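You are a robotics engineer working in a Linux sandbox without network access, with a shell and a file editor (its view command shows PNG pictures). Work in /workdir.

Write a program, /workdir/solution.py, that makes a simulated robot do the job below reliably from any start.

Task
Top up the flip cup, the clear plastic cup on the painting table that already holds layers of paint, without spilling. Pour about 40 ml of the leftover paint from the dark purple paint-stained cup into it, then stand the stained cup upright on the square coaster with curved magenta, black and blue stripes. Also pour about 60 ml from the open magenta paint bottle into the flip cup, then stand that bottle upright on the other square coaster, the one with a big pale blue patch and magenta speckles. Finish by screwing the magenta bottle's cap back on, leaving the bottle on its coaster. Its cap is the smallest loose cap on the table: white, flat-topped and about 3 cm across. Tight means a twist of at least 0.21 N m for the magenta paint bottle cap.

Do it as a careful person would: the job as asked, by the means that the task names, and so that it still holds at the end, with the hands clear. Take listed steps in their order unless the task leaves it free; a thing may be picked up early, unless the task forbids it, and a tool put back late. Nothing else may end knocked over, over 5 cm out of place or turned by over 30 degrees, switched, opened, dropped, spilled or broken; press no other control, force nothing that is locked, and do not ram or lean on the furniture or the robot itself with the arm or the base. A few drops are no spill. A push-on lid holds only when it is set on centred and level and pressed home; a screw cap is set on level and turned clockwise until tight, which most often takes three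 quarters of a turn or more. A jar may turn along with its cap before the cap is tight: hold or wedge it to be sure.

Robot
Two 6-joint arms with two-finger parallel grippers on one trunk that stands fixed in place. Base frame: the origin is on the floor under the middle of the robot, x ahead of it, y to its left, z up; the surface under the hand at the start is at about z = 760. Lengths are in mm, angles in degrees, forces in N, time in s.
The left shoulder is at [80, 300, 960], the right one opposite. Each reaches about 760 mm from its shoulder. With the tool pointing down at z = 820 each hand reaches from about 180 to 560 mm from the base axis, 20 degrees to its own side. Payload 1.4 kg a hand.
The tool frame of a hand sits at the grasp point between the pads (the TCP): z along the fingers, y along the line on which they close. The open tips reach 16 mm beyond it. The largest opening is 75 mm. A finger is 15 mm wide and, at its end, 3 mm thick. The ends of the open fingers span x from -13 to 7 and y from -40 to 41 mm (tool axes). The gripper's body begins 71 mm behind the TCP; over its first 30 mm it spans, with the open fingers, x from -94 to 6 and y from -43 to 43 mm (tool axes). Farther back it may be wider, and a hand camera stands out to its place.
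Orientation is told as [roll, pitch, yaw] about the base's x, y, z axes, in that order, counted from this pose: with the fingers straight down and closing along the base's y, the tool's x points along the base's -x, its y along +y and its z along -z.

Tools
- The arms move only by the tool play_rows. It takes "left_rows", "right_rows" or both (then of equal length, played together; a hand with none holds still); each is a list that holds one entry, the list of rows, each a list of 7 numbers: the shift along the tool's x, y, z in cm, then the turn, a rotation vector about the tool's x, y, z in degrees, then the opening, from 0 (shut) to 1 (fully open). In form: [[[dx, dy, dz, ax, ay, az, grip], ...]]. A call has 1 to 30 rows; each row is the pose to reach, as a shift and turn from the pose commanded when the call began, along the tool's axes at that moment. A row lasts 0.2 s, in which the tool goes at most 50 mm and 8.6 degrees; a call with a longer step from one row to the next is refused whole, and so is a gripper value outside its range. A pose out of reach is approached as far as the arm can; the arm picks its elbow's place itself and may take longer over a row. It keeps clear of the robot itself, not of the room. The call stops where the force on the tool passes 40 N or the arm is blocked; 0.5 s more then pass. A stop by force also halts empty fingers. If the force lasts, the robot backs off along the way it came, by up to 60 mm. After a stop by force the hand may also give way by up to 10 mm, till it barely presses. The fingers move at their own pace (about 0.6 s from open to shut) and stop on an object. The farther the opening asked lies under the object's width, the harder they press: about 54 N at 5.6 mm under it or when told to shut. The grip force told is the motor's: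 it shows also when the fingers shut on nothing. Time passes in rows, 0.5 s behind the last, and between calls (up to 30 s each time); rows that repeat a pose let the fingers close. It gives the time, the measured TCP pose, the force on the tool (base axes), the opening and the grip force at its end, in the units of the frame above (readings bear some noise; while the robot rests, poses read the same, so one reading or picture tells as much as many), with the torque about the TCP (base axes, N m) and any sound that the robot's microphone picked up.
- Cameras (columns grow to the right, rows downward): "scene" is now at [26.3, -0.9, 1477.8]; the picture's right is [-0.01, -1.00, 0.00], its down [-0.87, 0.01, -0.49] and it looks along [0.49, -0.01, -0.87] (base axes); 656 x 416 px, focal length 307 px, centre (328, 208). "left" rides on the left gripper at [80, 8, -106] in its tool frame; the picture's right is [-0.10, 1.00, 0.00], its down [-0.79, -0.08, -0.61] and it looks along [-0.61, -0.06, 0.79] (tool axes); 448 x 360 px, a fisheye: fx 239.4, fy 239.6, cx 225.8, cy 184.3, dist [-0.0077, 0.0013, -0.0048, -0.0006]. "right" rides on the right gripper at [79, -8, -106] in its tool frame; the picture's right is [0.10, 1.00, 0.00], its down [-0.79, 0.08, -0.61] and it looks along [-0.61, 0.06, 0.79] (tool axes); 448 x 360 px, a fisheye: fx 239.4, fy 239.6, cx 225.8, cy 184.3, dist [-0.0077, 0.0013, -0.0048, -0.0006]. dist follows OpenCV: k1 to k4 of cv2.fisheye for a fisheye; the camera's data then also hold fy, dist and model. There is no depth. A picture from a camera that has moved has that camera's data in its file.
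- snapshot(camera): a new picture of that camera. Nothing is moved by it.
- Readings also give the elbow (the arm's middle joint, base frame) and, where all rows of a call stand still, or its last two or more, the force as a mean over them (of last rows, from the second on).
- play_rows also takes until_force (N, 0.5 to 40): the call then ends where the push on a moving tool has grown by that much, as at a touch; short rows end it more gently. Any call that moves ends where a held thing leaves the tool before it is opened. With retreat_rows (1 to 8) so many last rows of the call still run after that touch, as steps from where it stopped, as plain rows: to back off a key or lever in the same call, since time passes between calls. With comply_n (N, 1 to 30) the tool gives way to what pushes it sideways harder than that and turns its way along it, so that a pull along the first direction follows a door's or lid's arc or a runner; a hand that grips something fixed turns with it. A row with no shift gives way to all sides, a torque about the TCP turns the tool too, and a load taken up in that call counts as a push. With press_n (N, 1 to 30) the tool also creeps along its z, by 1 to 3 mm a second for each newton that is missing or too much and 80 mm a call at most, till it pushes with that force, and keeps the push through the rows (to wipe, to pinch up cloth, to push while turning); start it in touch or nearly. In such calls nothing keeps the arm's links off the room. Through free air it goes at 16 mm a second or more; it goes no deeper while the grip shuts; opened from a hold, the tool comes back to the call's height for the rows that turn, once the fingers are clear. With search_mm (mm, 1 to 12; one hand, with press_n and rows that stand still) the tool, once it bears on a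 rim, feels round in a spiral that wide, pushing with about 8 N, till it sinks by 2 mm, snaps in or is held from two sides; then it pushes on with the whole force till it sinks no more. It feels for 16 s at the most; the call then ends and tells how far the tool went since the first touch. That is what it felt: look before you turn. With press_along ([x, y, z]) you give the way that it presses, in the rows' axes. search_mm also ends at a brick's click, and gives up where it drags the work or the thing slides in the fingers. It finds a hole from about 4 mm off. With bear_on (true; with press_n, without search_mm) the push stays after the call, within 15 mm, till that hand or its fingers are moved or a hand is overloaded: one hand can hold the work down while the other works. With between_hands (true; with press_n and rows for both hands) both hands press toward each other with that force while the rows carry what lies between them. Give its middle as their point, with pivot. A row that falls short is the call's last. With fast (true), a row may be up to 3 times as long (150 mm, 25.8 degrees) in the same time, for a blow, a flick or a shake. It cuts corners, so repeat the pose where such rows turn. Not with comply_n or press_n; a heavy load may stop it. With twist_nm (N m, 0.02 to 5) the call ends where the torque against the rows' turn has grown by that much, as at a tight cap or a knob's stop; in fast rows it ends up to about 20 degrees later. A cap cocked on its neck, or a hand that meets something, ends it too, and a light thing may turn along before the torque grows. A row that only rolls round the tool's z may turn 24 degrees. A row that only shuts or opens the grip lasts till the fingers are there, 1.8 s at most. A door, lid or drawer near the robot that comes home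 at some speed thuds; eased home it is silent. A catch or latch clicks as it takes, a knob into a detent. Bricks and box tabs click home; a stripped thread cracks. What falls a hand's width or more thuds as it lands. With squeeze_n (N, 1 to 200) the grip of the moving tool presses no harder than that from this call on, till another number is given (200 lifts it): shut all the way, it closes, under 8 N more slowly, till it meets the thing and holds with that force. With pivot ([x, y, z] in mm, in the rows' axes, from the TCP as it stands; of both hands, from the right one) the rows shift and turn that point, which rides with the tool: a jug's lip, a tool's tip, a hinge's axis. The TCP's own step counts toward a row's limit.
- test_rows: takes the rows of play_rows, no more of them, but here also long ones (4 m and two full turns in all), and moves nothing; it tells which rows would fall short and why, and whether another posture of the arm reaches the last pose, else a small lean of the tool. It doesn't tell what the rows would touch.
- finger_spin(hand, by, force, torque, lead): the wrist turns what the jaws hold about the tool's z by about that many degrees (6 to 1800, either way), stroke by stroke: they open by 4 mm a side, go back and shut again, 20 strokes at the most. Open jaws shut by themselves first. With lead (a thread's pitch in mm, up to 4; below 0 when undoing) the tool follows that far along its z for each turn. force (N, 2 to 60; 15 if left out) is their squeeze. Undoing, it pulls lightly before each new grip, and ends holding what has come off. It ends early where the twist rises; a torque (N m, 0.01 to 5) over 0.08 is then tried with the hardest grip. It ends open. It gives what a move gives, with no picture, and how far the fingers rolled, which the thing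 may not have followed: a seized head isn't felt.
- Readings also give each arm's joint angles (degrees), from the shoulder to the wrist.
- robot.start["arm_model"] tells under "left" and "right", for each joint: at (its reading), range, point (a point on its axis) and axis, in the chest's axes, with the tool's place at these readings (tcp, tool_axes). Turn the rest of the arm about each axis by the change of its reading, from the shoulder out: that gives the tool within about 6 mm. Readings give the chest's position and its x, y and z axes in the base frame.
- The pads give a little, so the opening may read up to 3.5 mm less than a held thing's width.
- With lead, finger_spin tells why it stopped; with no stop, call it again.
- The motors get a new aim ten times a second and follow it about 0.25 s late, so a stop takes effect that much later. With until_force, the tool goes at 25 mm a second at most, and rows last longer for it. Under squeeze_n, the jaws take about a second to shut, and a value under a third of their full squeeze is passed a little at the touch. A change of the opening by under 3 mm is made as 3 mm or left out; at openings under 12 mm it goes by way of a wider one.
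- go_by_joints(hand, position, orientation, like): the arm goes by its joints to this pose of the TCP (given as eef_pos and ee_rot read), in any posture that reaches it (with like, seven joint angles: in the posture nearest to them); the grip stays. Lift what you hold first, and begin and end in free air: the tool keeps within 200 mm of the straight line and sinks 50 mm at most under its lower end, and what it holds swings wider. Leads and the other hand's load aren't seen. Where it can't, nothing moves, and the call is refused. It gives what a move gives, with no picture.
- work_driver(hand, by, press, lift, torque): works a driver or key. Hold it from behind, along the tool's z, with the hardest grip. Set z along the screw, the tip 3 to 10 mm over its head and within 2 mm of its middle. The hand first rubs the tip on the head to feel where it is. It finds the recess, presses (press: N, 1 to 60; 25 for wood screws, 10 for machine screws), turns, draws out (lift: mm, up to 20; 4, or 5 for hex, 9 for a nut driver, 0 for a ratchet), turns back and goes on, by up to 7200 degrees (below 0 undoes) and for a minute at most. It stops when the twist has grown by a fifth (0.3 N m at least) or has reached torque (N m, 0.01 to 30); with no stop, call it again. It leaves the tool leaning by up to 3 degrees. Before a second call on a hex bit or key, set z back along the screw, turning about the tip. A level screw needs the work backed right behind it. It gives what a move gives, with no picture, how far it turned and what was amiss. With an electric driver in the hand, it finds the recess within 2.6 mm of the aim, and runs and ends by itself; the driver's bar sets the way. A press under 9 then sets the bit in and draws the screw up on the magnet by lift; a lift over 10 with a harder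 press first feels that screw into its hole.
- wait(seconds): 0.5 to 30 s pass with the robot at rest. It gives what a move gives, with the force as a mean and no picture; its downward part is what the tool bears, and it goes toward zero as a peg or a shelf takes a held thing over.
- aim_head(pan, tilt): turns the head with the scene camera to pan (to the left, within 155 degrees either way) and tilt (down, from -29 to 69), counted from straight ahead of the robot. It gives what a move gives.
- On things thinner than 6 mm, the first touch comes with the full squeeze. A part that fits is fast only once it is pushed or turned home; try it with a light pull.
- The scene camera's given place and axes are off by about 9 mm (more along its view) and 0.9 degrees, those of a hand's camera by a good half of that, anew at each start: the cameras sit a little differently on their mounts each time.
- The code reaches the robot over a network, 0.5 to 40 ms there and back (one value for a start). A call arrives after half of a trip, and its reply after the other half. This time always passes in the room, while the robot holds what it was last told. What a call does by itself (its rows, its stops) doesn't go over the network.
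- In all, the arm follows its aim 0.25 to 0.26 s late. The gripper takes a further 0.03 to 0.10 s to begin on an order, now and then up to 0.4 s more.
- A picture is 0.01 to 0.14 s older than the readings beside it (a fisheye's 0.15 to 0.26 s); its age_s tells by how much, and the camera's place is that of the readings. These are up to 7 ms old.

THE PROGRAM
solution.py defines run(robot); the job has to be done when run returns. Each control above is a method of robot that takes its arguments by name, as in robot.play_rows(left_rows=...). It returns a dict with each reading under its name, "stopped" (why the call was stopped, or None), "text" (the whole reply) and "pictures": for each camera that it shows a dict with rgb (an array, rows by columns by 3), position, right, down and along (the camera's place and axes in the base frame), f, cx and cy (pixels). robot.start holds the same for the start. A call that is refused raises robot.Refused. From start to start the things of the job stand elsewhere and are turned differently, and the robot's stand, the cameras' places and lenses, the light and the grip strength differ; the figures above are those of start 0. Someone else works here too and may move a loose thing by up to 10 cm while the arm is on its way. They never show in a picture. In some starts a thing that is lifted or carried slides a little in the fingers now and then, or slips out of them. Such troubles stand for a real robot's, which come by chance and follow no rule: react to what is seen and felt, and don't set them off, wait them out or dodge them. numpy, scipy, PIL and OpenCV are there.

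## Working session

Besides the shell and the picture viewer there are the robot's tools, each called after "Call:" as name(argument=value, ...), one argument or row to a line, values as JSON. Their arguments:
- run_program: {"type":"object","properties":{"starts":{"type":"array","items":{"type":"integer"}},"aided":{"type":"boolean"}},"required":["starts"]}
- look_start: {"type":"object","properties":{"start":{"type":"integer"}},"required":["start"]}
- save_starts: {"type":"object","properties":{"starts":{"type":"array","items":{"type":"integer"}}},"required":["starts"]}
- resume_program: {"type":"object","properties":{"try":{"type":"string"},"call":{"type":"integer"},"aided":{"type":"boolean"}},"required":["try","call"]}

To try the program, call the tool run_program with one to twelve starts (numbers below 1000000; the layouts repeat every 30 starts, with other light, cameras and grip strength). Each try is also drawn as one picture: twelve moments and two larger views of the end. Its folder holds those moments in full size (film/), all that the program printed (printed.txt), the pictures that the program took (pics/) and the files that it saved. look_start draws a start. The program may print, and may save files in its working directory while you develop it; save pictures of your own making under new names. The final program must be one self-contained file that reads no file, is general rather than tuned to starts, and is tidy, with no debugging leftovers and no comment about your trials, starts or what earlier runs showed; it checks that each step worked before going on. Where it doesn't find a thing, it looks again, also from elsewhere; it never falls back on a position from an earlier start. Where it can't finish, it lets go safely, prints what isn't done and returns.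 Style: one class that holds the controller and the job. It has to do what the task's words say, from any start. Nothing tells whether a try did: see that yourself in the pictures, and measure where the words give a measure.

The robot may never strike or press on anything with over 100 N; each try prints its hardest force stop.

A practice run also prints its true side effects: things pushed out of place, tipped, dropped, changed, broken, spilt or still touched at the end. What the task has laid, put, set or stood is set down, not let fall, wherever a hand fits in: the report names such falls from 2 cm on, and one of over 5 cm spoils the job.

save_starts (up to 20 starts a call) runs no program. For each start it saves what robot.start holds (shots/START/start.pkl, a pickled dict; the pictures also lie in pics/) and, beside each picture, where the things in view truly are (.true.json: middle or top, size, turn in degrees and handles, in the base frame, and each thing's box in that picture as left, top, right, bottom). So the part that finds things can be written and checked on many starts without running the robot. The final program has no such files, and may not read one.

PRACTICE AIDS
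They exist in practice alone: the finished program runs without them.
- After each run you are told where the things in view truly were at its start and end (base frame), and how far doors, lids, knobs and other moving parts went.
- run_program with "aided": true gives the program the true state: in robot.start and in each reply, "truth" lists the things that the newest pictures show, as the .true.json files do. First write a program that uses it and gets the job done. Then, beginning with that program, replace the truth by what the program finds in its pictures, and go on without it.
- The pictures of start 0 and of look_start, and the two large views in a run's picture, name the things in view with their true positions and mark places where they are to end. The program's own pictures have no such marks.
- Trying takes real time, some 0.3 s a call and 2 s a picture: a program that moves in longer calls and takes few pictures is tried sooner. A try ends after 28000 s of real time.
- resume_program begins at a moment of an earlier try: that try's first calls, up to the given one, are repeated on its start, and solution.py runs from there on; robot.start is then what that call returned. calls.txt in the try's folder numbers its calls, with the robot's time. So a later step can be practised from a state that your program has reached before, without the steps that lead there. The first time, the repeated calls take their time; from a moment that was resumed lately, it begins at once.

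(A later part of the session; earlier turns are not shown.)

```bash
cd /workdir; cat src/3_control.py
```

```text
class PaintJob:
    """The controller of both arms, and the job."""

    def __init__(self, robot):
        self.robot = robot
        self.reading = dict(robot.start)
        self.calibration = np.zeros(48)
        self.covariance = np.diag(np.r_[SCENE_SPREAD, ARM_SPREAD, ARM_SPREAD] ** 2)
        self.scene = None
        self.things = {}
        self.level = USUAL_LEVEL
        self.wanted = {}
        self.arms = {}
        for side in SIGN:
            place, axes = self.read_pose(side)
            camera = self.make_view(side, robot.start['pictures'][side])
            self.arms[side] = SimpleNamespace(
                aim=(place, axes), lag=np.zeros(6), grip=1.0, held=None,
                seen_at=self.joints(side), mount=(axes.T @ (camera.place - place),
                                                  axes.T @ camera.axes))

    # ---- Readings and calibration ----

    def call(self, tool, **arguments):
        reply = getattr(self.robot, tool)(**arguments)
        self.reading.update(reply)
        return reply

    def read_pose(self, side):
        axes = Rotation.from_euler('xyz', self.reading[side + '_ee_rot'], degrees=True)
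        return np.array(self.reading[side + '_eef_pos'], float), axes.as_matrix() @ TOOL_DOWN

    def joints(self, side):
        return inverse(side, *self.read_pose(side))

    def width(self, side):
        return self.reading[side + '_gripper_width']

    def true_skeleton(self, side, q, calibration=None):
        errors = (self.calibration if calibration is None else calibration)[PART[side]]
        joints, place, axes = skeleton(side, q + errors[OFFSET] + errors[DRIFT])
        return joints + errors[SHIFT], place + errors[SHIFT], axes

    def pose(self, side):
        """Where the tool truly is."""
        return self.true_skeleton(side, self.joints(side))[1:]

    def held_pose(self, side):
        """Foot point and axes of what a hand holds."""
        (place, axes), held = self.pose(side), self.arms[side].held
        return place + axes @ held.foot, axes @ held.axes

    def tool_pose(self, side, foot, axes):
        """The tool's pose that gives the held thing this foot point and these axes."""
        held = self.arms[side].held
        tool = axes @ held.axes.T
        return foot - tool @ held.foot, tool

    def joints_for(self, side, pose):
        """The joint readings at which the tool truly has this pose."""
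        errors = self.calibration[PART[side]]
        return inverse(side, pose[0] - errors[SHIFT], pose[1]) - errors[OFFSET] - errors[DRIFT]

    def mount(self, side, calibration):
        error = calibration[PART[side]][MOUNT]
        place, axes = self.arms[side].mount
        return place + error[:3], turn(error[3:]) @ axes

    def place_camera(self, view, calibration):
        """Set a view's place and axes according to a calibration."""
        if view.camera == 'scene':
            error = calibration[PART['scene']]
            view.place, view.axes = view.told[0] + error[:3], turn(error[3:]) @ view.told[1]
        else:
            _, place, axes = self.true_skeleton(view.camera, view.joints, calibration)
            shift, rotation = self.mount(view.camera, calibration)
            view.place, view.axes = place + axes @ shift, axes @ rotation

    def refine(self, misfit, start, tolerance):
        """Calibration and covariance that weigh pixel misfits against what is known so far."""
        root = np.linalg.cholesky(self.covariance)
        state = np.linalg.solve(root, start - self.calibration)
        for _ in range(4):
            calibration = self.calibration + root @ state
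            error = misfit(calibration)
            slope = np.array([misfit(calibration + 1e-3 * step) - error for step in root.T]) * 1e3
            weight = 1 / (tolerance * np.sqrt(1 + (error ** 2).sum(1, keepdims=True) / tolerance ** 2))
            slope = (slope * weight).reshape(len(state), -1)
            information = slope @ slope.T + np.eye(len(state))
            state -= np.linalg.solve(information, slope @ (error * weight).ravel() + state)
        return self.calibration + root @ state, root @ np.linalg.inv(information) @ root.T

    def register(self, view):
        """Update the calibration from the cloth in a hand's view; tell whether it was found."""
        arm, scene = self.arms[view.camera], self.scene
        drift = np.arange(48)[PART[view.camera]][DRIFT]
        kept = np.exp(-np.linalg.norm(view.joints - arm.seen_at) / 40 - 0.02)
        arm.seen_at = view.joints
        self.calibration[drift] *= kept
        self.covariance[drift] *= kept
        self.covariance[:, drift] *= kept
        self.covariance[drift, drift] += (1 - kept ** 2) * ARM_SPREAD[DRIFT] ** 2

        def misfit(calibration):
            self.place_camera(view, calibration)
            self.place_camera(scene, calibration)
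            return project(view, on_table(scene, there)) - here

        rough = self.covariance.diagonal()[PART[view.camera]][OFFSET].max() > 2
        result, found = (self.calibration, self.covariance), False
        for search, tolerance in ((24, 4), (8, 2), (4, 1)) if rough else ((7, 2), (4, 1)):
            self.place_camera(view, result[0])
            self.place_camera(scene, result[0])
            here, there = match_cloth(view, scene, search)
            if len(here) < 10:
                break
            if search > 10:
                error = misfit(result[0])
                alike = np.linalg.norm(error[:, None] - error, axis=-1) < 9
                here, there = (pixels[alike[alike.sum(1).argmax()]] for pixels in (here, there))
            result = self.refine(misfit, result[0], tolerance)
        else:
            fitting = np.linalg.norm(misfit(result[0]), axis=1) < 1.6
            view.support = fitting.sum(), len(fitting)
            found = fitting.sum() >= max(10, 0.45 * len(fitting))
        if found:
            self.calibration, self.covariance = result
        self.place_camera(view, self.calibration)
        self.place_camera(scene, self.calibration)
        return found

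    def calibrate_mount(self, side, views):
        """Fix the camera's place on the hand from the open fingertips, dark in all views."""
        bright = np.sort([view.rgb.mean(-1, dtype=np.float32) for view in views], 0)[-1]
        limit = 0.45 * (np.percentile(bright[170:260, 100:350], 10)
                        + np.percentile(bright[130:200, 100:350], 60))
        dark = cv2.resize(bright[120:250], None, fx=4, fy=4, interpolation=cv2.INTER_CUBIC) < limit
        labels = cv2.connectedComponents(dark.astype(np.uint8))[1]
        points = FINGERTIP * [[1, -1, 1], [1, 1, 1]]

        def tips(calibration):
            place, axes = self.mount(side, calibration)
            return to_pixels(views[0], (points - place) @ axes)

        seen = []
        for (column, _), outward in zip(tips(self.calibration), (-1, 1)):
            rows, columns = np.nonzero(labels == labels[4 * 110, int(4 * (column + 18 * outward))])
            top = rows.min()
            seen.append([(columns[rows < top + 16].mean() - 1.5) / 4, (top - 2) / 4 + 120])
        if np.abs(tips(self.calibration) - seen).max() < 20:
            self.calibration, self.covariance = self.refine(
                lambda calibration: tips(calibration) - seen, self.calibration, 0.8)

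    # ---- Pictures ----

    def make_view(self, camera, picture):
        left, _, right = np.linalg.svd(np.c_[picture['right'], picture['down'], picture['along']])
        told = np.array(picture['position'], float), left @ right
        fisheye = picture.get('model') == 'fisheye'
        return SimpleNamespace(
            camera=camera, rgb=np.ascontiguousarray(picture['rgb']), told=told,
            place=told[0], axes=told[1], joints=self.joints(camera) if camera in SIGN else None,
            focal=np.array([picture['f'], picture.get('fy', picture['f'])]),
            centre=np.array([picture['cx'], picture['cy']]) - 0.5,
            level=self.level, edges={}, lens=np.r_[picture['dist'][::-1], 1] if fisheye else None)

    def snapshot(self, camera):
        view = self.make_view(camera, self.call('snapshot', camera=camera)['pictures'][camera])
        self.place_camera(view, self.calibration)
        return view

    def look(self, camera):
        """A calibrated view, with the parts that the robot itself hides marked."""
        self.call('wait', seconds=0.5)
        view = self.snapshot(camera)
        view.open = self.open_part(view)
        if camera in SIGN:
            view.registered = self.register(view)
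        return view

    def open_part(self, view):
        """Mask that is 1 where the robot is not in the way."""
        mask = np.ones(view.rgb.shape[:2], np.uint8)
        ball = ring(12) @ view.axes.T
        for side in SIGN:
            place, axes = self.pose(side)
            if side != view.camera:
                for sphere in self.spheres(side, self.joints(side), with_load=False):
                    hide(mask, view, sphere[:3] + ball * (sphere[3] + 6))
                continue
            half = self.width(side) / 2
            for sign in (-1, 1):
                finger = [(7, half - 1, 17), (7, half + 4, 17), (-9, half - 1, 16),
                          (-94, half - 1, -62), (7, half - 1, -64), (7, half + 24, -52)]
                hide(mask, view, place + (np.array(finger) * [1, sign, 1]) @ axes.T)
            body = itertools.product((-94, 8), np.linspace(-45, 45, 5), (-100, -62))
            hide(mask, view, place + np.array(list(body)) @ axes.T)
        if view.lens is not None:
            lit = np.zeros_like(mask)
            mask &= cv2.circle(lit, tuple(view.centre.astype(int).tolist()), 245, 1, -1)
        return mask.astype(np.float32)

    # ---- Motion ----

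    def send(self, side, poses, **options):
        """Play commanded poses, one a row; return the reason if the robot stopped early."""
        arm = self.arms[side]
        for first in range(0, len(poses), 30):
            part, (place, axes) = poses[first:first + 30], arm.aim
            rows = [np.r_[axes.T @ (p - place) / 10, turn_vector(axes.T @ a), arm.grip].tolist()
                    for p, a in part]
            reply = self.call('play_rows', **{side + '_rows': [rows]}, **options)
            arm.aim = part[-1]
            trouble = reply['stopped'] or ('out of reach' in reply['text'] and 'out of reach')
            if trouble:
                arm.aim, arm.lag = self.read_pose(side), np.zeros(6)
            self.check_grip(side, trouble)
            if trouble:
                return trouble
        return None

    def check_grip(self, side, trouble):
        """Give up the present step if the fingers have lost what they held."""
        arm = self.arms[side]
        if arm.held and arm.grip == 0:
            if trouble:
                self.call('wait', seconds=1.0)
            if self.width(side) < GRASPS[arm.held.name].widths[0] - 6:
                name = arm.held.name
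                self.things[name], arm.held = np.r_[self.held_pose(side)[0][:2], TABLE], None
                raise RuntimeError(f'the {name} slipped out of the fingers')

    def follow(self, side, path, pace=1.0, **options):
        """Go through joint readings, keeping the present sag and allowing for joint friction."""
        arm = self.arms[side]
        path = np.vstack([self.joints(side), *path])
        poses = [forward(side, q) for q in path]
        steps = [max(np.linalg.norm(b[0] - a[0]) / 30,
                     np.linalg.norm(turn_vector(a[1].T @ b[1])) / 5, 1e-6)
                 for a, b in zip(poses, poses[1:])]
        along = np.r_[0, np.cumsum(steps)] / pace
        count = int(along[-1] * 1.1) + 1
        speeds = np.minimum(np.minimum(np.arange(count), np.arange(count)[::-1]) + 1, 3.0)
        while along[-1] * speeds.max() > speeds.sum():
            speeds = np.insert(speeds, len(speeds) // 2, 3.0)
        stations = np.cumsum(speeds) / speeds.sum() * along[-1]
        last = path[0]
        sag = inverse(side, *arm.aim) - last - JOINT_FRICTION * arm.lag
        commands = []
        for q in np.array([np.interp(stations, along, joint) for joint in path.T]).T:
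            arm.lag = np.clip(arm.lag + (q - last) / 0.1, -1, 1)
            last = q
            commands.append(forward(side, np.clip(q + sag + JOINT_FRICTION * arm.lag,
                                                  JOINT_RANGE[:, 0] + 0.3, JOINT_RANGE[:, 1] - 0.3)))
        return self.send(side, commands, **options)

    def glide(self, side, pose, pace=0.4, **options):
        """Move the tool along a straight line."""
        path = [self.joints_for(side, step) for step in straight(self.pose(side), pose)]
        return self.follow(side, path, pace, **options)

    def settle(self, side, pose, tolerance=1.2):
        """Work off what sag and friction have left of the way to a pose."""
        for _ in range(4):
            place, axes = self.pose(side)
            if max(np.linalg.norm(place - pose[0]),
                   2 * np.linalg.norm(turn_vector(axes.T @ pose[1]))) < tolerance:
                break
            if self.glide(side, pose):
                break

    def set_grip(self, side, opening, **options):
        arm = self.arms[side]
        arm.grip = opening
        self.send(side, [arm.aim] * (6 if opening == 0 else 3), **options)

    # ---- Planning ----

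    def spheres(self, side, q, with_load=True, width=None):
        joints, place, axes = self.true_skeleton(side, q)
        spheres = arm_spheres(side, joints, place, axes, width or self.width(side))
        held = self.arms[side].held
        if held and with_load:
            points = place + (held.foot + held.skin @ held.axes.T) @ axes.T
            spheres = np.vstack([spheres, np.c_[points, np.zeros(len(points))]])
        return spheres

    def clearance(self, side, path, ignore=(), other=None, width=None):
        """Least gap to the things, table, far clutter, trunk and other arm at each step."""
        if other is None:
            other = self.spheres(OTHER[side], self.joints(OTHER[side]))
        spheres = np.array([self.spheres(side, q, width=width) for q in path])
        points, radii = spheres[..., :3], spheres[..., 3]
        x, y, z = np.moveaxis(points, -1, 0)
        gaps = [z - TABLE + 14, np.maximum(x - 30, np.abs(y) - 100),
                np.hypot((x - 165).clip(0), (z - 905).clip(0)) + np.where(radii > 45, 100, 0)]
        gaps += [distance_to(SHAPES[name], points - foot) + (14 if name in PATTERNS else 0)
                 for name, foot in self.things.items() if name not in ignore]
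        if 'flip cup' in self.things:
            edge = max(self.things['flip cup'][0] + 60, 640)
            gaps += [np.maximum(edge + depth - x, z - TABLE - height)
                     for depth, height in ((0, 85), (150, 300))]
        if len(other):
            squares = ((points ** 2).sum(-1)[..., None] + (other[:, :3] ** 2).sum(1)
                       - 2 * points @ other[:, :3].T)
            gaps.append((np.sqrt(np.abs(squares)) - other[:, 3]).min(-1) - 12)
        return (np.min(gaps, 0) - radii).min(1)

    def merit(self, side, poses, enough=35, **options):
        """How well a set of poses keeps off obstacles and joint stops; below 0 if it does not."""
        path = [self.joints_for(side, pose) for pose in poses]
        margin = joint_margin(path) - 2
        if margin < 0:
            return margin - 100
        gap = self.clearance(side, path, **options).min()
        return gap if gap < 0 else np.sqrt(min(gap / enough, 1) * min(margin / 12, 1))

    def swing(self, side, start, end):
        """Joint readings from one pose to another, by the joints; a held thing stays upright."""
        first, last = self.joints_for(side, start), self.joints_for(side, end)
        path = np.linspace(first, last, int(np.abs(last - first).max() / 3) + 2)[1:]
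        held = self.arms[side].held
        if held is None or held.name == 'cap':
            return list(path)
        leans = np.linspace(start[1] @ held.axes[:, 2], end[1] @ held.axes[:, 2], len(path) + 1)[1:]
        poses = [self.true_skeleton(side, q)[1:] for q in path]
        return [self.joints_for(side, (place, turn_onto(axes @ held.axes[:, 2], lean) @ axes))
                for (place, axes), lean in zip(poses, leans)]

    def route(self, side, goal, ignore=()):
        """The shortest of several ways to a pose that is reachable and clear, or None."""
        start = self.pose(side)
        ends = self.clearance(side, [self.joints(side), self.joints_for(side, goal)], ignore)
        routes = []
        detours = [None] if self.arms[side].held else [None, self.home(side)]
        detours += [((start[0] + goal[0]) / 2 * [1, 1, 0] + [x, y * SIGN[side], 1040],
                     start[1] @ turn(turn_vector(start[1].T @ goal[1]) / 2))
                    for x, y in ((0, 0), (-80, 0), (0, 120), (60, 60))]
        for rise, drop, via in itertools.product((0, 50, 110, 180), (0, 50, 110, 180), detours):
            high, over = (start[0] + rise * UP, start[1]), (goal[0] + drop * UP, goal[1])
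            stations = [high, over] if via is None else [high, via, over]
            length = sum(np.linalg.norm(a[0] - b[0]) for a, b in zip(stations, stations[1:]))
            routes.append((length + rise + drop + 100 * len(stations), len(routes), stations))
        best, most = None, -np.inf
        for _, _, stations in sorted(routes):
            if joint_margin([self.joints_for(side, pose) for pose in stations]) < 0.5:
                continue
            path = [self.joints_for(side, pose) for pose in straight(start, stations[0])]
            for a, b in zip(stations, stations[1:]):
                path += self.swing(side, a, b)
            path += [self.joints_for(side, pose) for pose in straight(stations[-1], goal)]
            if joint_margin(path) < 0.5:
                continue
            moved = np.abs(np.array(path)[:, None] - [path[0], path[-1]]).max(-1)
            wanted = np.minimum((ends - 3 + moved * 1.5).min(1), 30)
            spare = (self.clearance(side, path, ignore) - wanted).min()
            if spare > most:
                best, most = path, spare
            if spare >= 0:
                break
        return best if most > -18 else None

    def travel(self, side, goal, ignore=()):
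        path = self.route(side, goal, ignore)
        if path is None:
            raise RuntimeError(f'the {side} hand has no clear way')
        trouble = self.follow(side, path, 0.6 if self.arms[side].held else 1.0)
        if trouble:
            raise RuntimeError(f'the {side} hand was stopped: {trouble}')

    @staticmethod
    def home(side):
        return np.array([340.0, 340.0 * SIGN[side], 1015.0]), attitude(0, 72)

    def calibrate(self):
        """Take the scene picture that all others refer to, and let each hand see the table."""
        for side in SIGN:
            place, axes = self.pose(side)
            self.glide(side, (place + 100 * UP, axes), 1.0)
            self.travel(side, self.home(side))
        self.call('aim_head', pan=0, tilt=55)
        self.scene = self.look('scene')
        self.scene.cloth = self.scene.open
        views = []
        for side, sign in SIGN.items():
            own = [self.look(side)]
            for x, y, azimuth, pitch in ((370, 170, 10, 75), (520, 190, 5, 60), (420, 130, 70, 66)):
                self.travel(side, (np.array([x, y * sign, 1000.0]), attitude(-azimuth * sign, pitch)))
                own.append(self.look(side))
            self.travel(side, self.home(side))
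            if sum(view.registered for view in own) < 2:
                raise RuntimeError(f'the {side} camera does not recognise the table')
            self.calibrate_mount(side, own)
            views += [view for view in own if view.registered]
        scene = PART['scene']
        gain = self.covariance[:, scene] @ np.linalg.inv(self.covariance[scene, scene])
        self.covariance -= 0.9999 * gain @ self.covariance[scene]
        return [view for view in views if self.register(view)]
```

```bash
cd /workdir; cat src/4_find.py src/5_handle.py src/6_pour.py
```

```text
    # ---- Finding things ----

    def mask_for(self, name, view):
        """Where in a view neither the robot nor another thing hides a thing."""
        mask = view.open.copy()
        bodies = {other: (foot, np.eye(3)) for other, foot in self.things.items()}
        bodies.update({arm.held.name: self.held_pose(side)
                       for side, arm in self.arms.items() if arm.held})
        reach = np.linalg.norm(bodies[name][0] - view.place) if name in bodies else np.inf
        for other, (foot, axes) in bodies.items():
            behind = np.linalg.norm(foot - view.place) > reach + 20 and name not in PATTERNS
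            if other != name and SHAPES[other][-1, 0] > 30 and not behind:
                hide(mask, view, foot + (skin(SHAPES[other]) * 1.04) @ axes.T)
        return mask

    def search(self, name, views, centre, reach):
        masks = [self.mask_for(name, view) for view in views]
        if name in PATTERNS:
            return search_coaster(name, views, masks, centre, reach)
        taken = [(foot, SHAPES[name][0, 1] + SHAPES[other][0, 1])
                 for other, foot in self.things.items() if other != name and other not in PATTERNS]
        return search_round(name, views, masks, centre, reach, taken)

    def find(self, name, views):
        """Measure a thing's place anew, also if it was moved; tell whether it was seen."""
        known = self.things[name]
        foot, match = self.search(name, views, known, 15)
        if match < GOOD_MATCH[name] + 0.1:
            if all(view.camera in SIGN for view in views):
                views = views + [self.look('scene')]
            joint = self.search(name, views, known, 15)
            elsewhere, better = self.search(name, views, known, 135)
            if better > joint[1] + 0.07:
                foot, match = elsewhere, better
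            elif joint[1] > match:
                foot, match = joint
        if match >= GOOD_MATCH[name]:
            self.things[name] = foot
        return match >= GOOD_MATCH[name]

    def check_hold(self, side, views):
        """Measure how far the held thing has slid and turned between the fingers."""
        held, (place, axes) = self.arms[side].held, self.pose(side)
        spread = np.zeros((3, 6))
        spread[0, :3], spread[1, :3], spread[2, 3:] = 4 * axes[:, 0], 4 * axes[:, 2], 5 * axes[:, 1]
        masks = [self.mask_for(held.name, view) for view in views]
        foot, lean, match = fit_pose(held.name, views, masks, place, *self.held_pose(side), spread)
        if match >= GOOD_MATCH[held.name]:
            held.foot, held.axes = axes.T @ (foot - place), axes.T @ lean
        return match

    def glance(self):
        """See in the scene camera whether anything has been moved."""
        view = self.look('scene')
        for name in [name for name in self.things if name != 'cap']:
            known = self.things[name]
            _, match = self.search(name, [view], known, 10)
            if match < GOOD_MATCH[name]:
                foot, better = self.search(name, [view], known, 135)
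                if better > max(GOOD_MATCH[name], match) + 0.07:
                    self.things[name] = foot

    def viewpoints(self, side, name, height, ranges, elevations, busy=()):
        """Poses from which a hand sees a thing past the other arm's poses, best first."""
        other = OTHER[side]
        path = [self.joints_for(other, pose) for pose in busy] or [self.joints(other)]
        arm = np.vstack([self.spheres(other, q) for q in path])
        screen = np.vstack([self.spheres(other, q, with_load=False) for q in path])
        target = self.things[name] + height * UP
        shift = self.mount(side, self.calibration)[0]
        rest = self.joints_for(side, self.home(side))
        choices = []
        for azimuth, reach, elevation, off, roll in itertools.product(
                range(-120, 121, 15), ranges, elevations, (12, 26), (0, -90, 90, 180)):
            axes = attitude(azimuth, elevation, roll)
            camera = target - reach * axes[:, 2]
            sight = np.linspace(target, camera, 20)[4:] + np.multiply.outer([-18, 0, 18], axes[:, 1])[:, None]
            axes = axes @ turn([0, off, 0])
            pose = camera - axes @ shift, axes
            merit = self.merit(side, [pose], 45, other=arm)
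            if merit < 0.3:
                continue
            sight = sight.reshape(-1, 3)
            free = min([(np.linalg.norm(sight[:, None] - screen[:, :3], axis=-1) - screen[:, 3]).min()]
                       + [distance_to(SHAPES[thing], sight - foot).min()
                          for thing, foot in self.things.items() if thing != name])
            if name == 'flip cup':
                free = min(free, (np.linalg.norm(sight[:, None] - arm[:, :3], axis=-1) - arm[:, 3]).min())
            effort = np.abs(self.joints_for(side, pose) - rest).sum() / 1200 + reach / 500
            choices.append((merit + min(free, 15) / 25 - effort, azimuth, pose))
        choices.sort(key=lambda choice: -choice[0])
        distinct = []
        for _, azimuth, pose in choices:
            if all(abs(azimuth - earlier) > 25 for earlier, _ in distinct):
                distinct.append((azimuth, pose))
        return [pose for _, pose in distinct]

    def watch(self, side, name, height=10, ranges=(280, 350, 440), elevations=(40, 55), busy=()):
        """Bring a free hand's camera to where it sees a thing; return that view."""
        views = []
        for pose in self.viewpoints(side, name, height, ranges, elevations, busy)[:4]:
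            if self.route(side, pose) is not None:
                self.travel(side, pose)
                views.append(self.look(side))
                if self.find(name, views[-1:]):
                    return views[-1]
        foot, match = self.search(name, views + [self.look('scene')], *WORKSPACE)
        if match < 0.85 * GOOD_MATCH[name] or not views:
            raise RuntimeError(f'the {name} cannot be found')
        self.things[name] = foot
        return views[-1]

    def survey(self):
        """Calibrate, and find all things of the job."""
        views = self.calibrate()
        for name in ('cup', 'bottle', 'flip cup', 'striped coaster', 'pale coaster', 'cap'):
            some = [self.scene] + views[1::2]
            self.things[name], match = self.search(name, some, *WORKSPACE)
            if match < GOOD_MATCH[name]:
                self.watch('left' if self.things[name][1] > 0 else 'right', name)
        for name, foot in self.things.items():
            hide(self.scene.cloth, self.scene, foot + skin(SHAPES[name]) * [0.9, 0.9, 1])

    # ---- Taking and setting down ----

    @staticmethod
    def way_in(grasp, foot, azimuth):
        axes = attitude(azimuth, grasp.pitch, grasp.roll)
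        return [(foot - back * heading(azimuth) + up * UP, axes) for back, up in grasp.way]

    def grasp_merit(self, side, name, grasp, azimuth):
        way = self.way_in(grasp, self.things[name], azimuth)
        return (self.merit(side, way, ignore=[name], width=75 * grasp.opening)
                - abs(azimuth - np.mean(grasp.azimuths)) / 1000)

    def reach_for(self, side, name, grasp, azimuth):
        """Go in on a thing, looking on the way, and grip it; back out if that fails."""
        planned = self.things[name]
        self.arms[side].grip = grasp.opening
        self.travel(side, self.way_in(grasp, planned, azimuth)[0])
        for stage in range(len(grasp.way)):
            pose = self.way_in(grasp, self.things[name], azimuth)[stage]
            if self.glide(side, pose, 0.35):
                break
            self.settle(side, pose)
            if stage < len(grasp.way) - 1:
                seen = self.find(name, [self.look(side)])
                if (stage == 0 and not seen) or np.linalg.norm(self.things[name] - planned) > 14:
                    break
        else:
            self.set_grip(side, 0.0, squeeze_n=grasp.squeeze)
            if grasp.widths[0] < self.width(side) < grasp.widths[1]:
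                return True
            self.set_grip(side, grasp.opening)
        for pose in self.way_in(grasp, planned, azimuth)[:stage][::-1]:
            self.glide(side, pose)
        return False

    def grip(self, side, name, grasp, extra_merit=lambda azimuth: 0):
        """Find a thing where it stands and shut the fingers on it; return their azimuth."""
        for _ in range(4):
            self.glance()
            self.watch(side, name)
            merits = {azimuth: self.grasp_merit(side, name, grasp, azimuth)
                      for azimuth in grasp.azimuths}
            possible = [azimuth for azimuth in merits if merits[azimuth] > -8]
            if not possible:
                raise RuntimeError(f'the {name} is out of reach')
            azimuth = max(possible, key=lambda azimuth: merits[azimuth] + extra_merit(azimuth))
            if self.reach_for(side, name, grasp, azimuth):
                return azimuth
        raise RuntimeError(f'the {name} could not be gripped')

    def take(self, side, name):
        """Grip a thing and lift it, unless the hand holds it already."""
        arm = self.arms[side]
        if arm.held:
            return
        azimuth = self.grip(side, name, GRASPS[name])
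        place, axes = self.pose(side)
        origin = self.things.pop(name)
        arm.held = SimpleNamespace(
            name=name, origin=origin, azimuth=azimuth, skin=skin(SHAPES[name]),
            foot=axes.T @ (origin - place) * [1, 0, 1], axes=axes.T @ turn([0, 0, azimuth]))
        self.glide(side, (place + 70 * UP, axes))
        self.settle(side, (place + 70 * UP, axes), 4)

    def set_down(self, side, foot, azimuth):
        """Lower the held thing till it stands, let go and draw back."""
        arm, facing = self.arms[side], turn([0, 0, azimuth])
        name = arm.held.name
        near = self.tool_pose(side, foot + 14 * UP, facing)
        self.glide(side, near)
        self.settle(side, near, 2)
        for _ in range(9):
            height = self.held_pose(side)[0][2]
            self.glide(side, self.tool_pose(side, np.r_[foot[:2], height - 5], facing), 0.15)
            if self.held_pose(side)[0][2] > height - 2 and height < foot[2] + 8:
                break
        self.relax(side)
        self.things[name], arm.held = np.r_[self.held_pose(side)[0][:2], foot[2]], None
        self.release(side)

    def relax(self, side):
        """Bring the command back to where the tool is, so that it presses on nothing."""
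        arm = self.arms[side]
        self.send(side, [pose for step in straight(arm.aim, self.read_pose(side))
                         for pose in (step, step)])
        arm.lag = np.zeros(6)

    def release(self, side):
        """Open the fingers and draw them back from what stands between them."""
        self.set_grip(side, 1.0)
        self.glide(side, self.drawn_back(self.pose(side)), 0.35)

    @staticmethod
    def drawn_back(pose):
        place, axes = pose
        if axes[2, 2] < -0.85:
            return place + 45 * UP, axes
        return place - 70 * axes[:, 2] * [1, 1, 0] / np.hypot(*axes[:2, 2]) + 8 * UP, axes

    def stand_on(self, side, name, coaster):
        """Stand a thing on a coaster, watched by the other hand."""
        watcher, azimuths = OTHER[side], GRASPS[name].azimuths

        def top():
            return self.things[coaster] + COASTER_SHAPE[-1, 0] * UP

        def poses(azimuth):
            place, axes = self.tool_pose(side, top(), turn([0, 0, azimuth]))
            return [(place + 45 * UP, axes), (place, axes), self.drawn_back((place, axes))]

        self.take(side, name)
        self.glance()
        for _ in range(4):
            planned = self.things[coaster]
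            azimuth = max(azimuths, key=lambda azimuth: self.merit(
                side, poses(azimuth), ignore=[coaster], other=(), width=75)
                - abs(azimuth - np.mean(azimuths)) / 1000)
            self.watch(watcher, coaster, busy=poses(azimuth) + [self.pose(side)])
            if np.linalg.norm(self.things[coaster] - planned) > 15:
                continue
            self.travel(side, poses(azimuth)[0])
            view = self.look(watcher)
            self.check_hold(side, [view, self.look(side)])
            self.find(coaster, [view])
            if np.linalg.norm(self.things[coaster] - planned) < 15:
                break
        else:
            raise RuntimeError(f'the {coaster} does not stay in place')
        self.set_down(side, top(), azimuth)
        if not self.stands_on(name, coaster, [self.look(watcher), self.look('scene')]):
            raise RuntimeError(f'the {name} is not seen standing on the {coaster}')
        self.go_home()

    def stands_on(self, name, coaster, views):
        return (self.find(name, views)
                and np.linalg.norm((self.things[name] - self.things[coaster])[:2]) < 22)

    def go_home(self):
        """Take the empty hands out of the way, the higher one first."""
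        for side in sorted(SIGN, key=lambda side: -self.pose(side)[0][2]):
            away = np.linalg.norm(self.pose(side)[0] - self.home(side)[0])
            if not self.arms[side].held and away > 30:
                self.travel(side, self.home(side))

    # ---- Pouring ----

    def pour_pose(self, side, way, tilt, rise=0):
        """The tool's pose that tilts the held thing with its lip over the flip cup, just clear."""
        held, flip = self.arms[side].held, self.things['flip cup']
        azimuth, toward = way
        height, radius = SHAPES[held.name][-1]
        lean = turn(np.cross(UP, heading(toward)) * tilt)
        axes = lean @ turn([0, 0, azimuth])
        foot = flip - 6 * heading(toward) - lean @ (radius * heading(toward) + height * UP)
        place, tool = self.tool_pose(side, foot, axes)
        hand = arm_spheres(side, np.zeros((4, 3)), place, tool, self.width(side))[:HAND_SPHERES]
        body = np.vstack([hand, np.c_[foot + held.skin @ axes.T, np.zeros(len(held.skin))]])
        aside = np.hypot(*(body[:, :2] - flip[:2]).T) - FLIP_SHAPE[-1, 1] - body[:, 3]
        below = body[:, 3] + POUR_GAP - np.maximum(aside - 8, 0) * 1.2 - (body[:, 2] - flip[2])
        return place + (FLIP_SHAPE[-1, 0] + below.max() + rise) * UP, tool

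    def pour_poses(self, side, way):
        tilts = POUR_TILTS[self.arms[side].held.name]
        return [self.pour_pose(side, way, tilts[0], 40)] + [self.pour_pose(side, way, t) for t in tilts]

    def plan_pour(self, side):
        """Azimuth of the fingers and direction of a low pour from the hand's own side."""
        held, choices = self.arms[side].held, []
        lip = held.foot + held.axes[:, 2] * SHAPES[held.name][-1, 0]
        for azimuth, aside in itertools.product(range(-130, 91, 5), (45, 60, 75, 90)):
            for way in ((azimuth, azimuth - aside), (azimuth, azimuth + aside)):
                across = -SIGN[side] * heading(way[1])[1]
                if across < 0:
                    continue
                poses = self.pour_poses(side, way)
                merit = self.merit(side, poses, ignore=['flip cup'], other=())
                fall = (poses[3][0] + poses[3][1] @ lip)[2] - TABLE - FLIP_SHAPE[-1, 0]
                choices.append((merit - fall / 300 + across / 5, merit, way))
        _, merit, way = max(choices)
        if merit < 0:
            raise RuntimeError('the flip cup is out of reach')
        return way

    def approach_flip_cup(self, side):
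        """Bring the watching hand and the paint to the flip cup; return the way to pour."""
        watcher = OTHER[side]
        self.glance()
        for _ in range(4):
            planned = self.things['flip cup']
            way = self.plan_pour(side)
            poses = self.pour_poses(side, way)
            self.watch(watcher, 'flip cup', 70, (270, 310, 360), (50, 58), poses + [self.pose(side)])
            if np.linalg.norm(self.things['flip cup'] - planned) > 15:
                continue
            self.travel(side, poses[0])
            view = self.look(watcher)
            self.check_hold(side, [view, self.look(side)])
            if self.find('flip cup', [view]) and np.linalg.norm(self.things['flip cup'] - planned) < 15:
                return way, view
        raise RuntimeError('the flip cup cannot be kept in view')

    def pour(self, side, name, amount):
        """Pour an amount into the flip cup while the other hand watches the level."""
        watcher, tilts = OTHER[side], POUR_TILTS[name]
        self.take(side, name)
        way, view = self.approach_flip_cup(side)
        gauge = make_gauge(view, self.things['flip cup'])
        self.level = paint_level(gauge, view, self.level - 6, self.level + 6)[0]
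        base = self.level - (0 if self.wanted else SKIN_HEIGHT)
        wanted = self.wanted.setdefault(name, volume_below(base) + amount)

        def missing():
            view = self.snapshot(watcher)
            self.level, contrast = paint_level(gauge, view, self.level - 4, self.level + 9)
            self.note(view, tilt, self.level, amount - wanted + volume_below(self.level), 10 * contrast)
            return wanted - volume_below(self.level)

        tilt = tilts[0]
        self.glide(side, self.pour_pose(side, way, tilt))
        self.settle(side, self.pour_pose(side, way, tilt), 3)
        history = [(self.reading['time_s'], missing())]
        for _ in range(150):
            (then, before), (now, left) = history[max(len(history) - 3, 0)], history[-1]
            rate = max(before - left, 0) / max(now - then, 0.5)
            if left < 1.3 * rate + 1:
                break
            if rate > 2.0:
                self.call('wait', seconds=0.5)
            elif tilt >= tilts[-1]:
                break
            else:
                tilt += 2.0 if history[0][1] - left < 3 else 1.0
                self.glide(side, self.pour_pose(side, way, tilt))
            left = missing()
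            history.append((self.reading['time_s'], left))
        self.follow(side, [self.joints_for(side, self.pour_pose(side, way, angle))
                           for angle in np.linspace(tilt, tilts[0], 12)])
        for _ in range(3):
            self.call('wait', seconds=1.5)
            missing()
        self.glide(side, self.pour_poses(side, way)[0])
        self.go_home()

    def note(self, *values):
        pass
```

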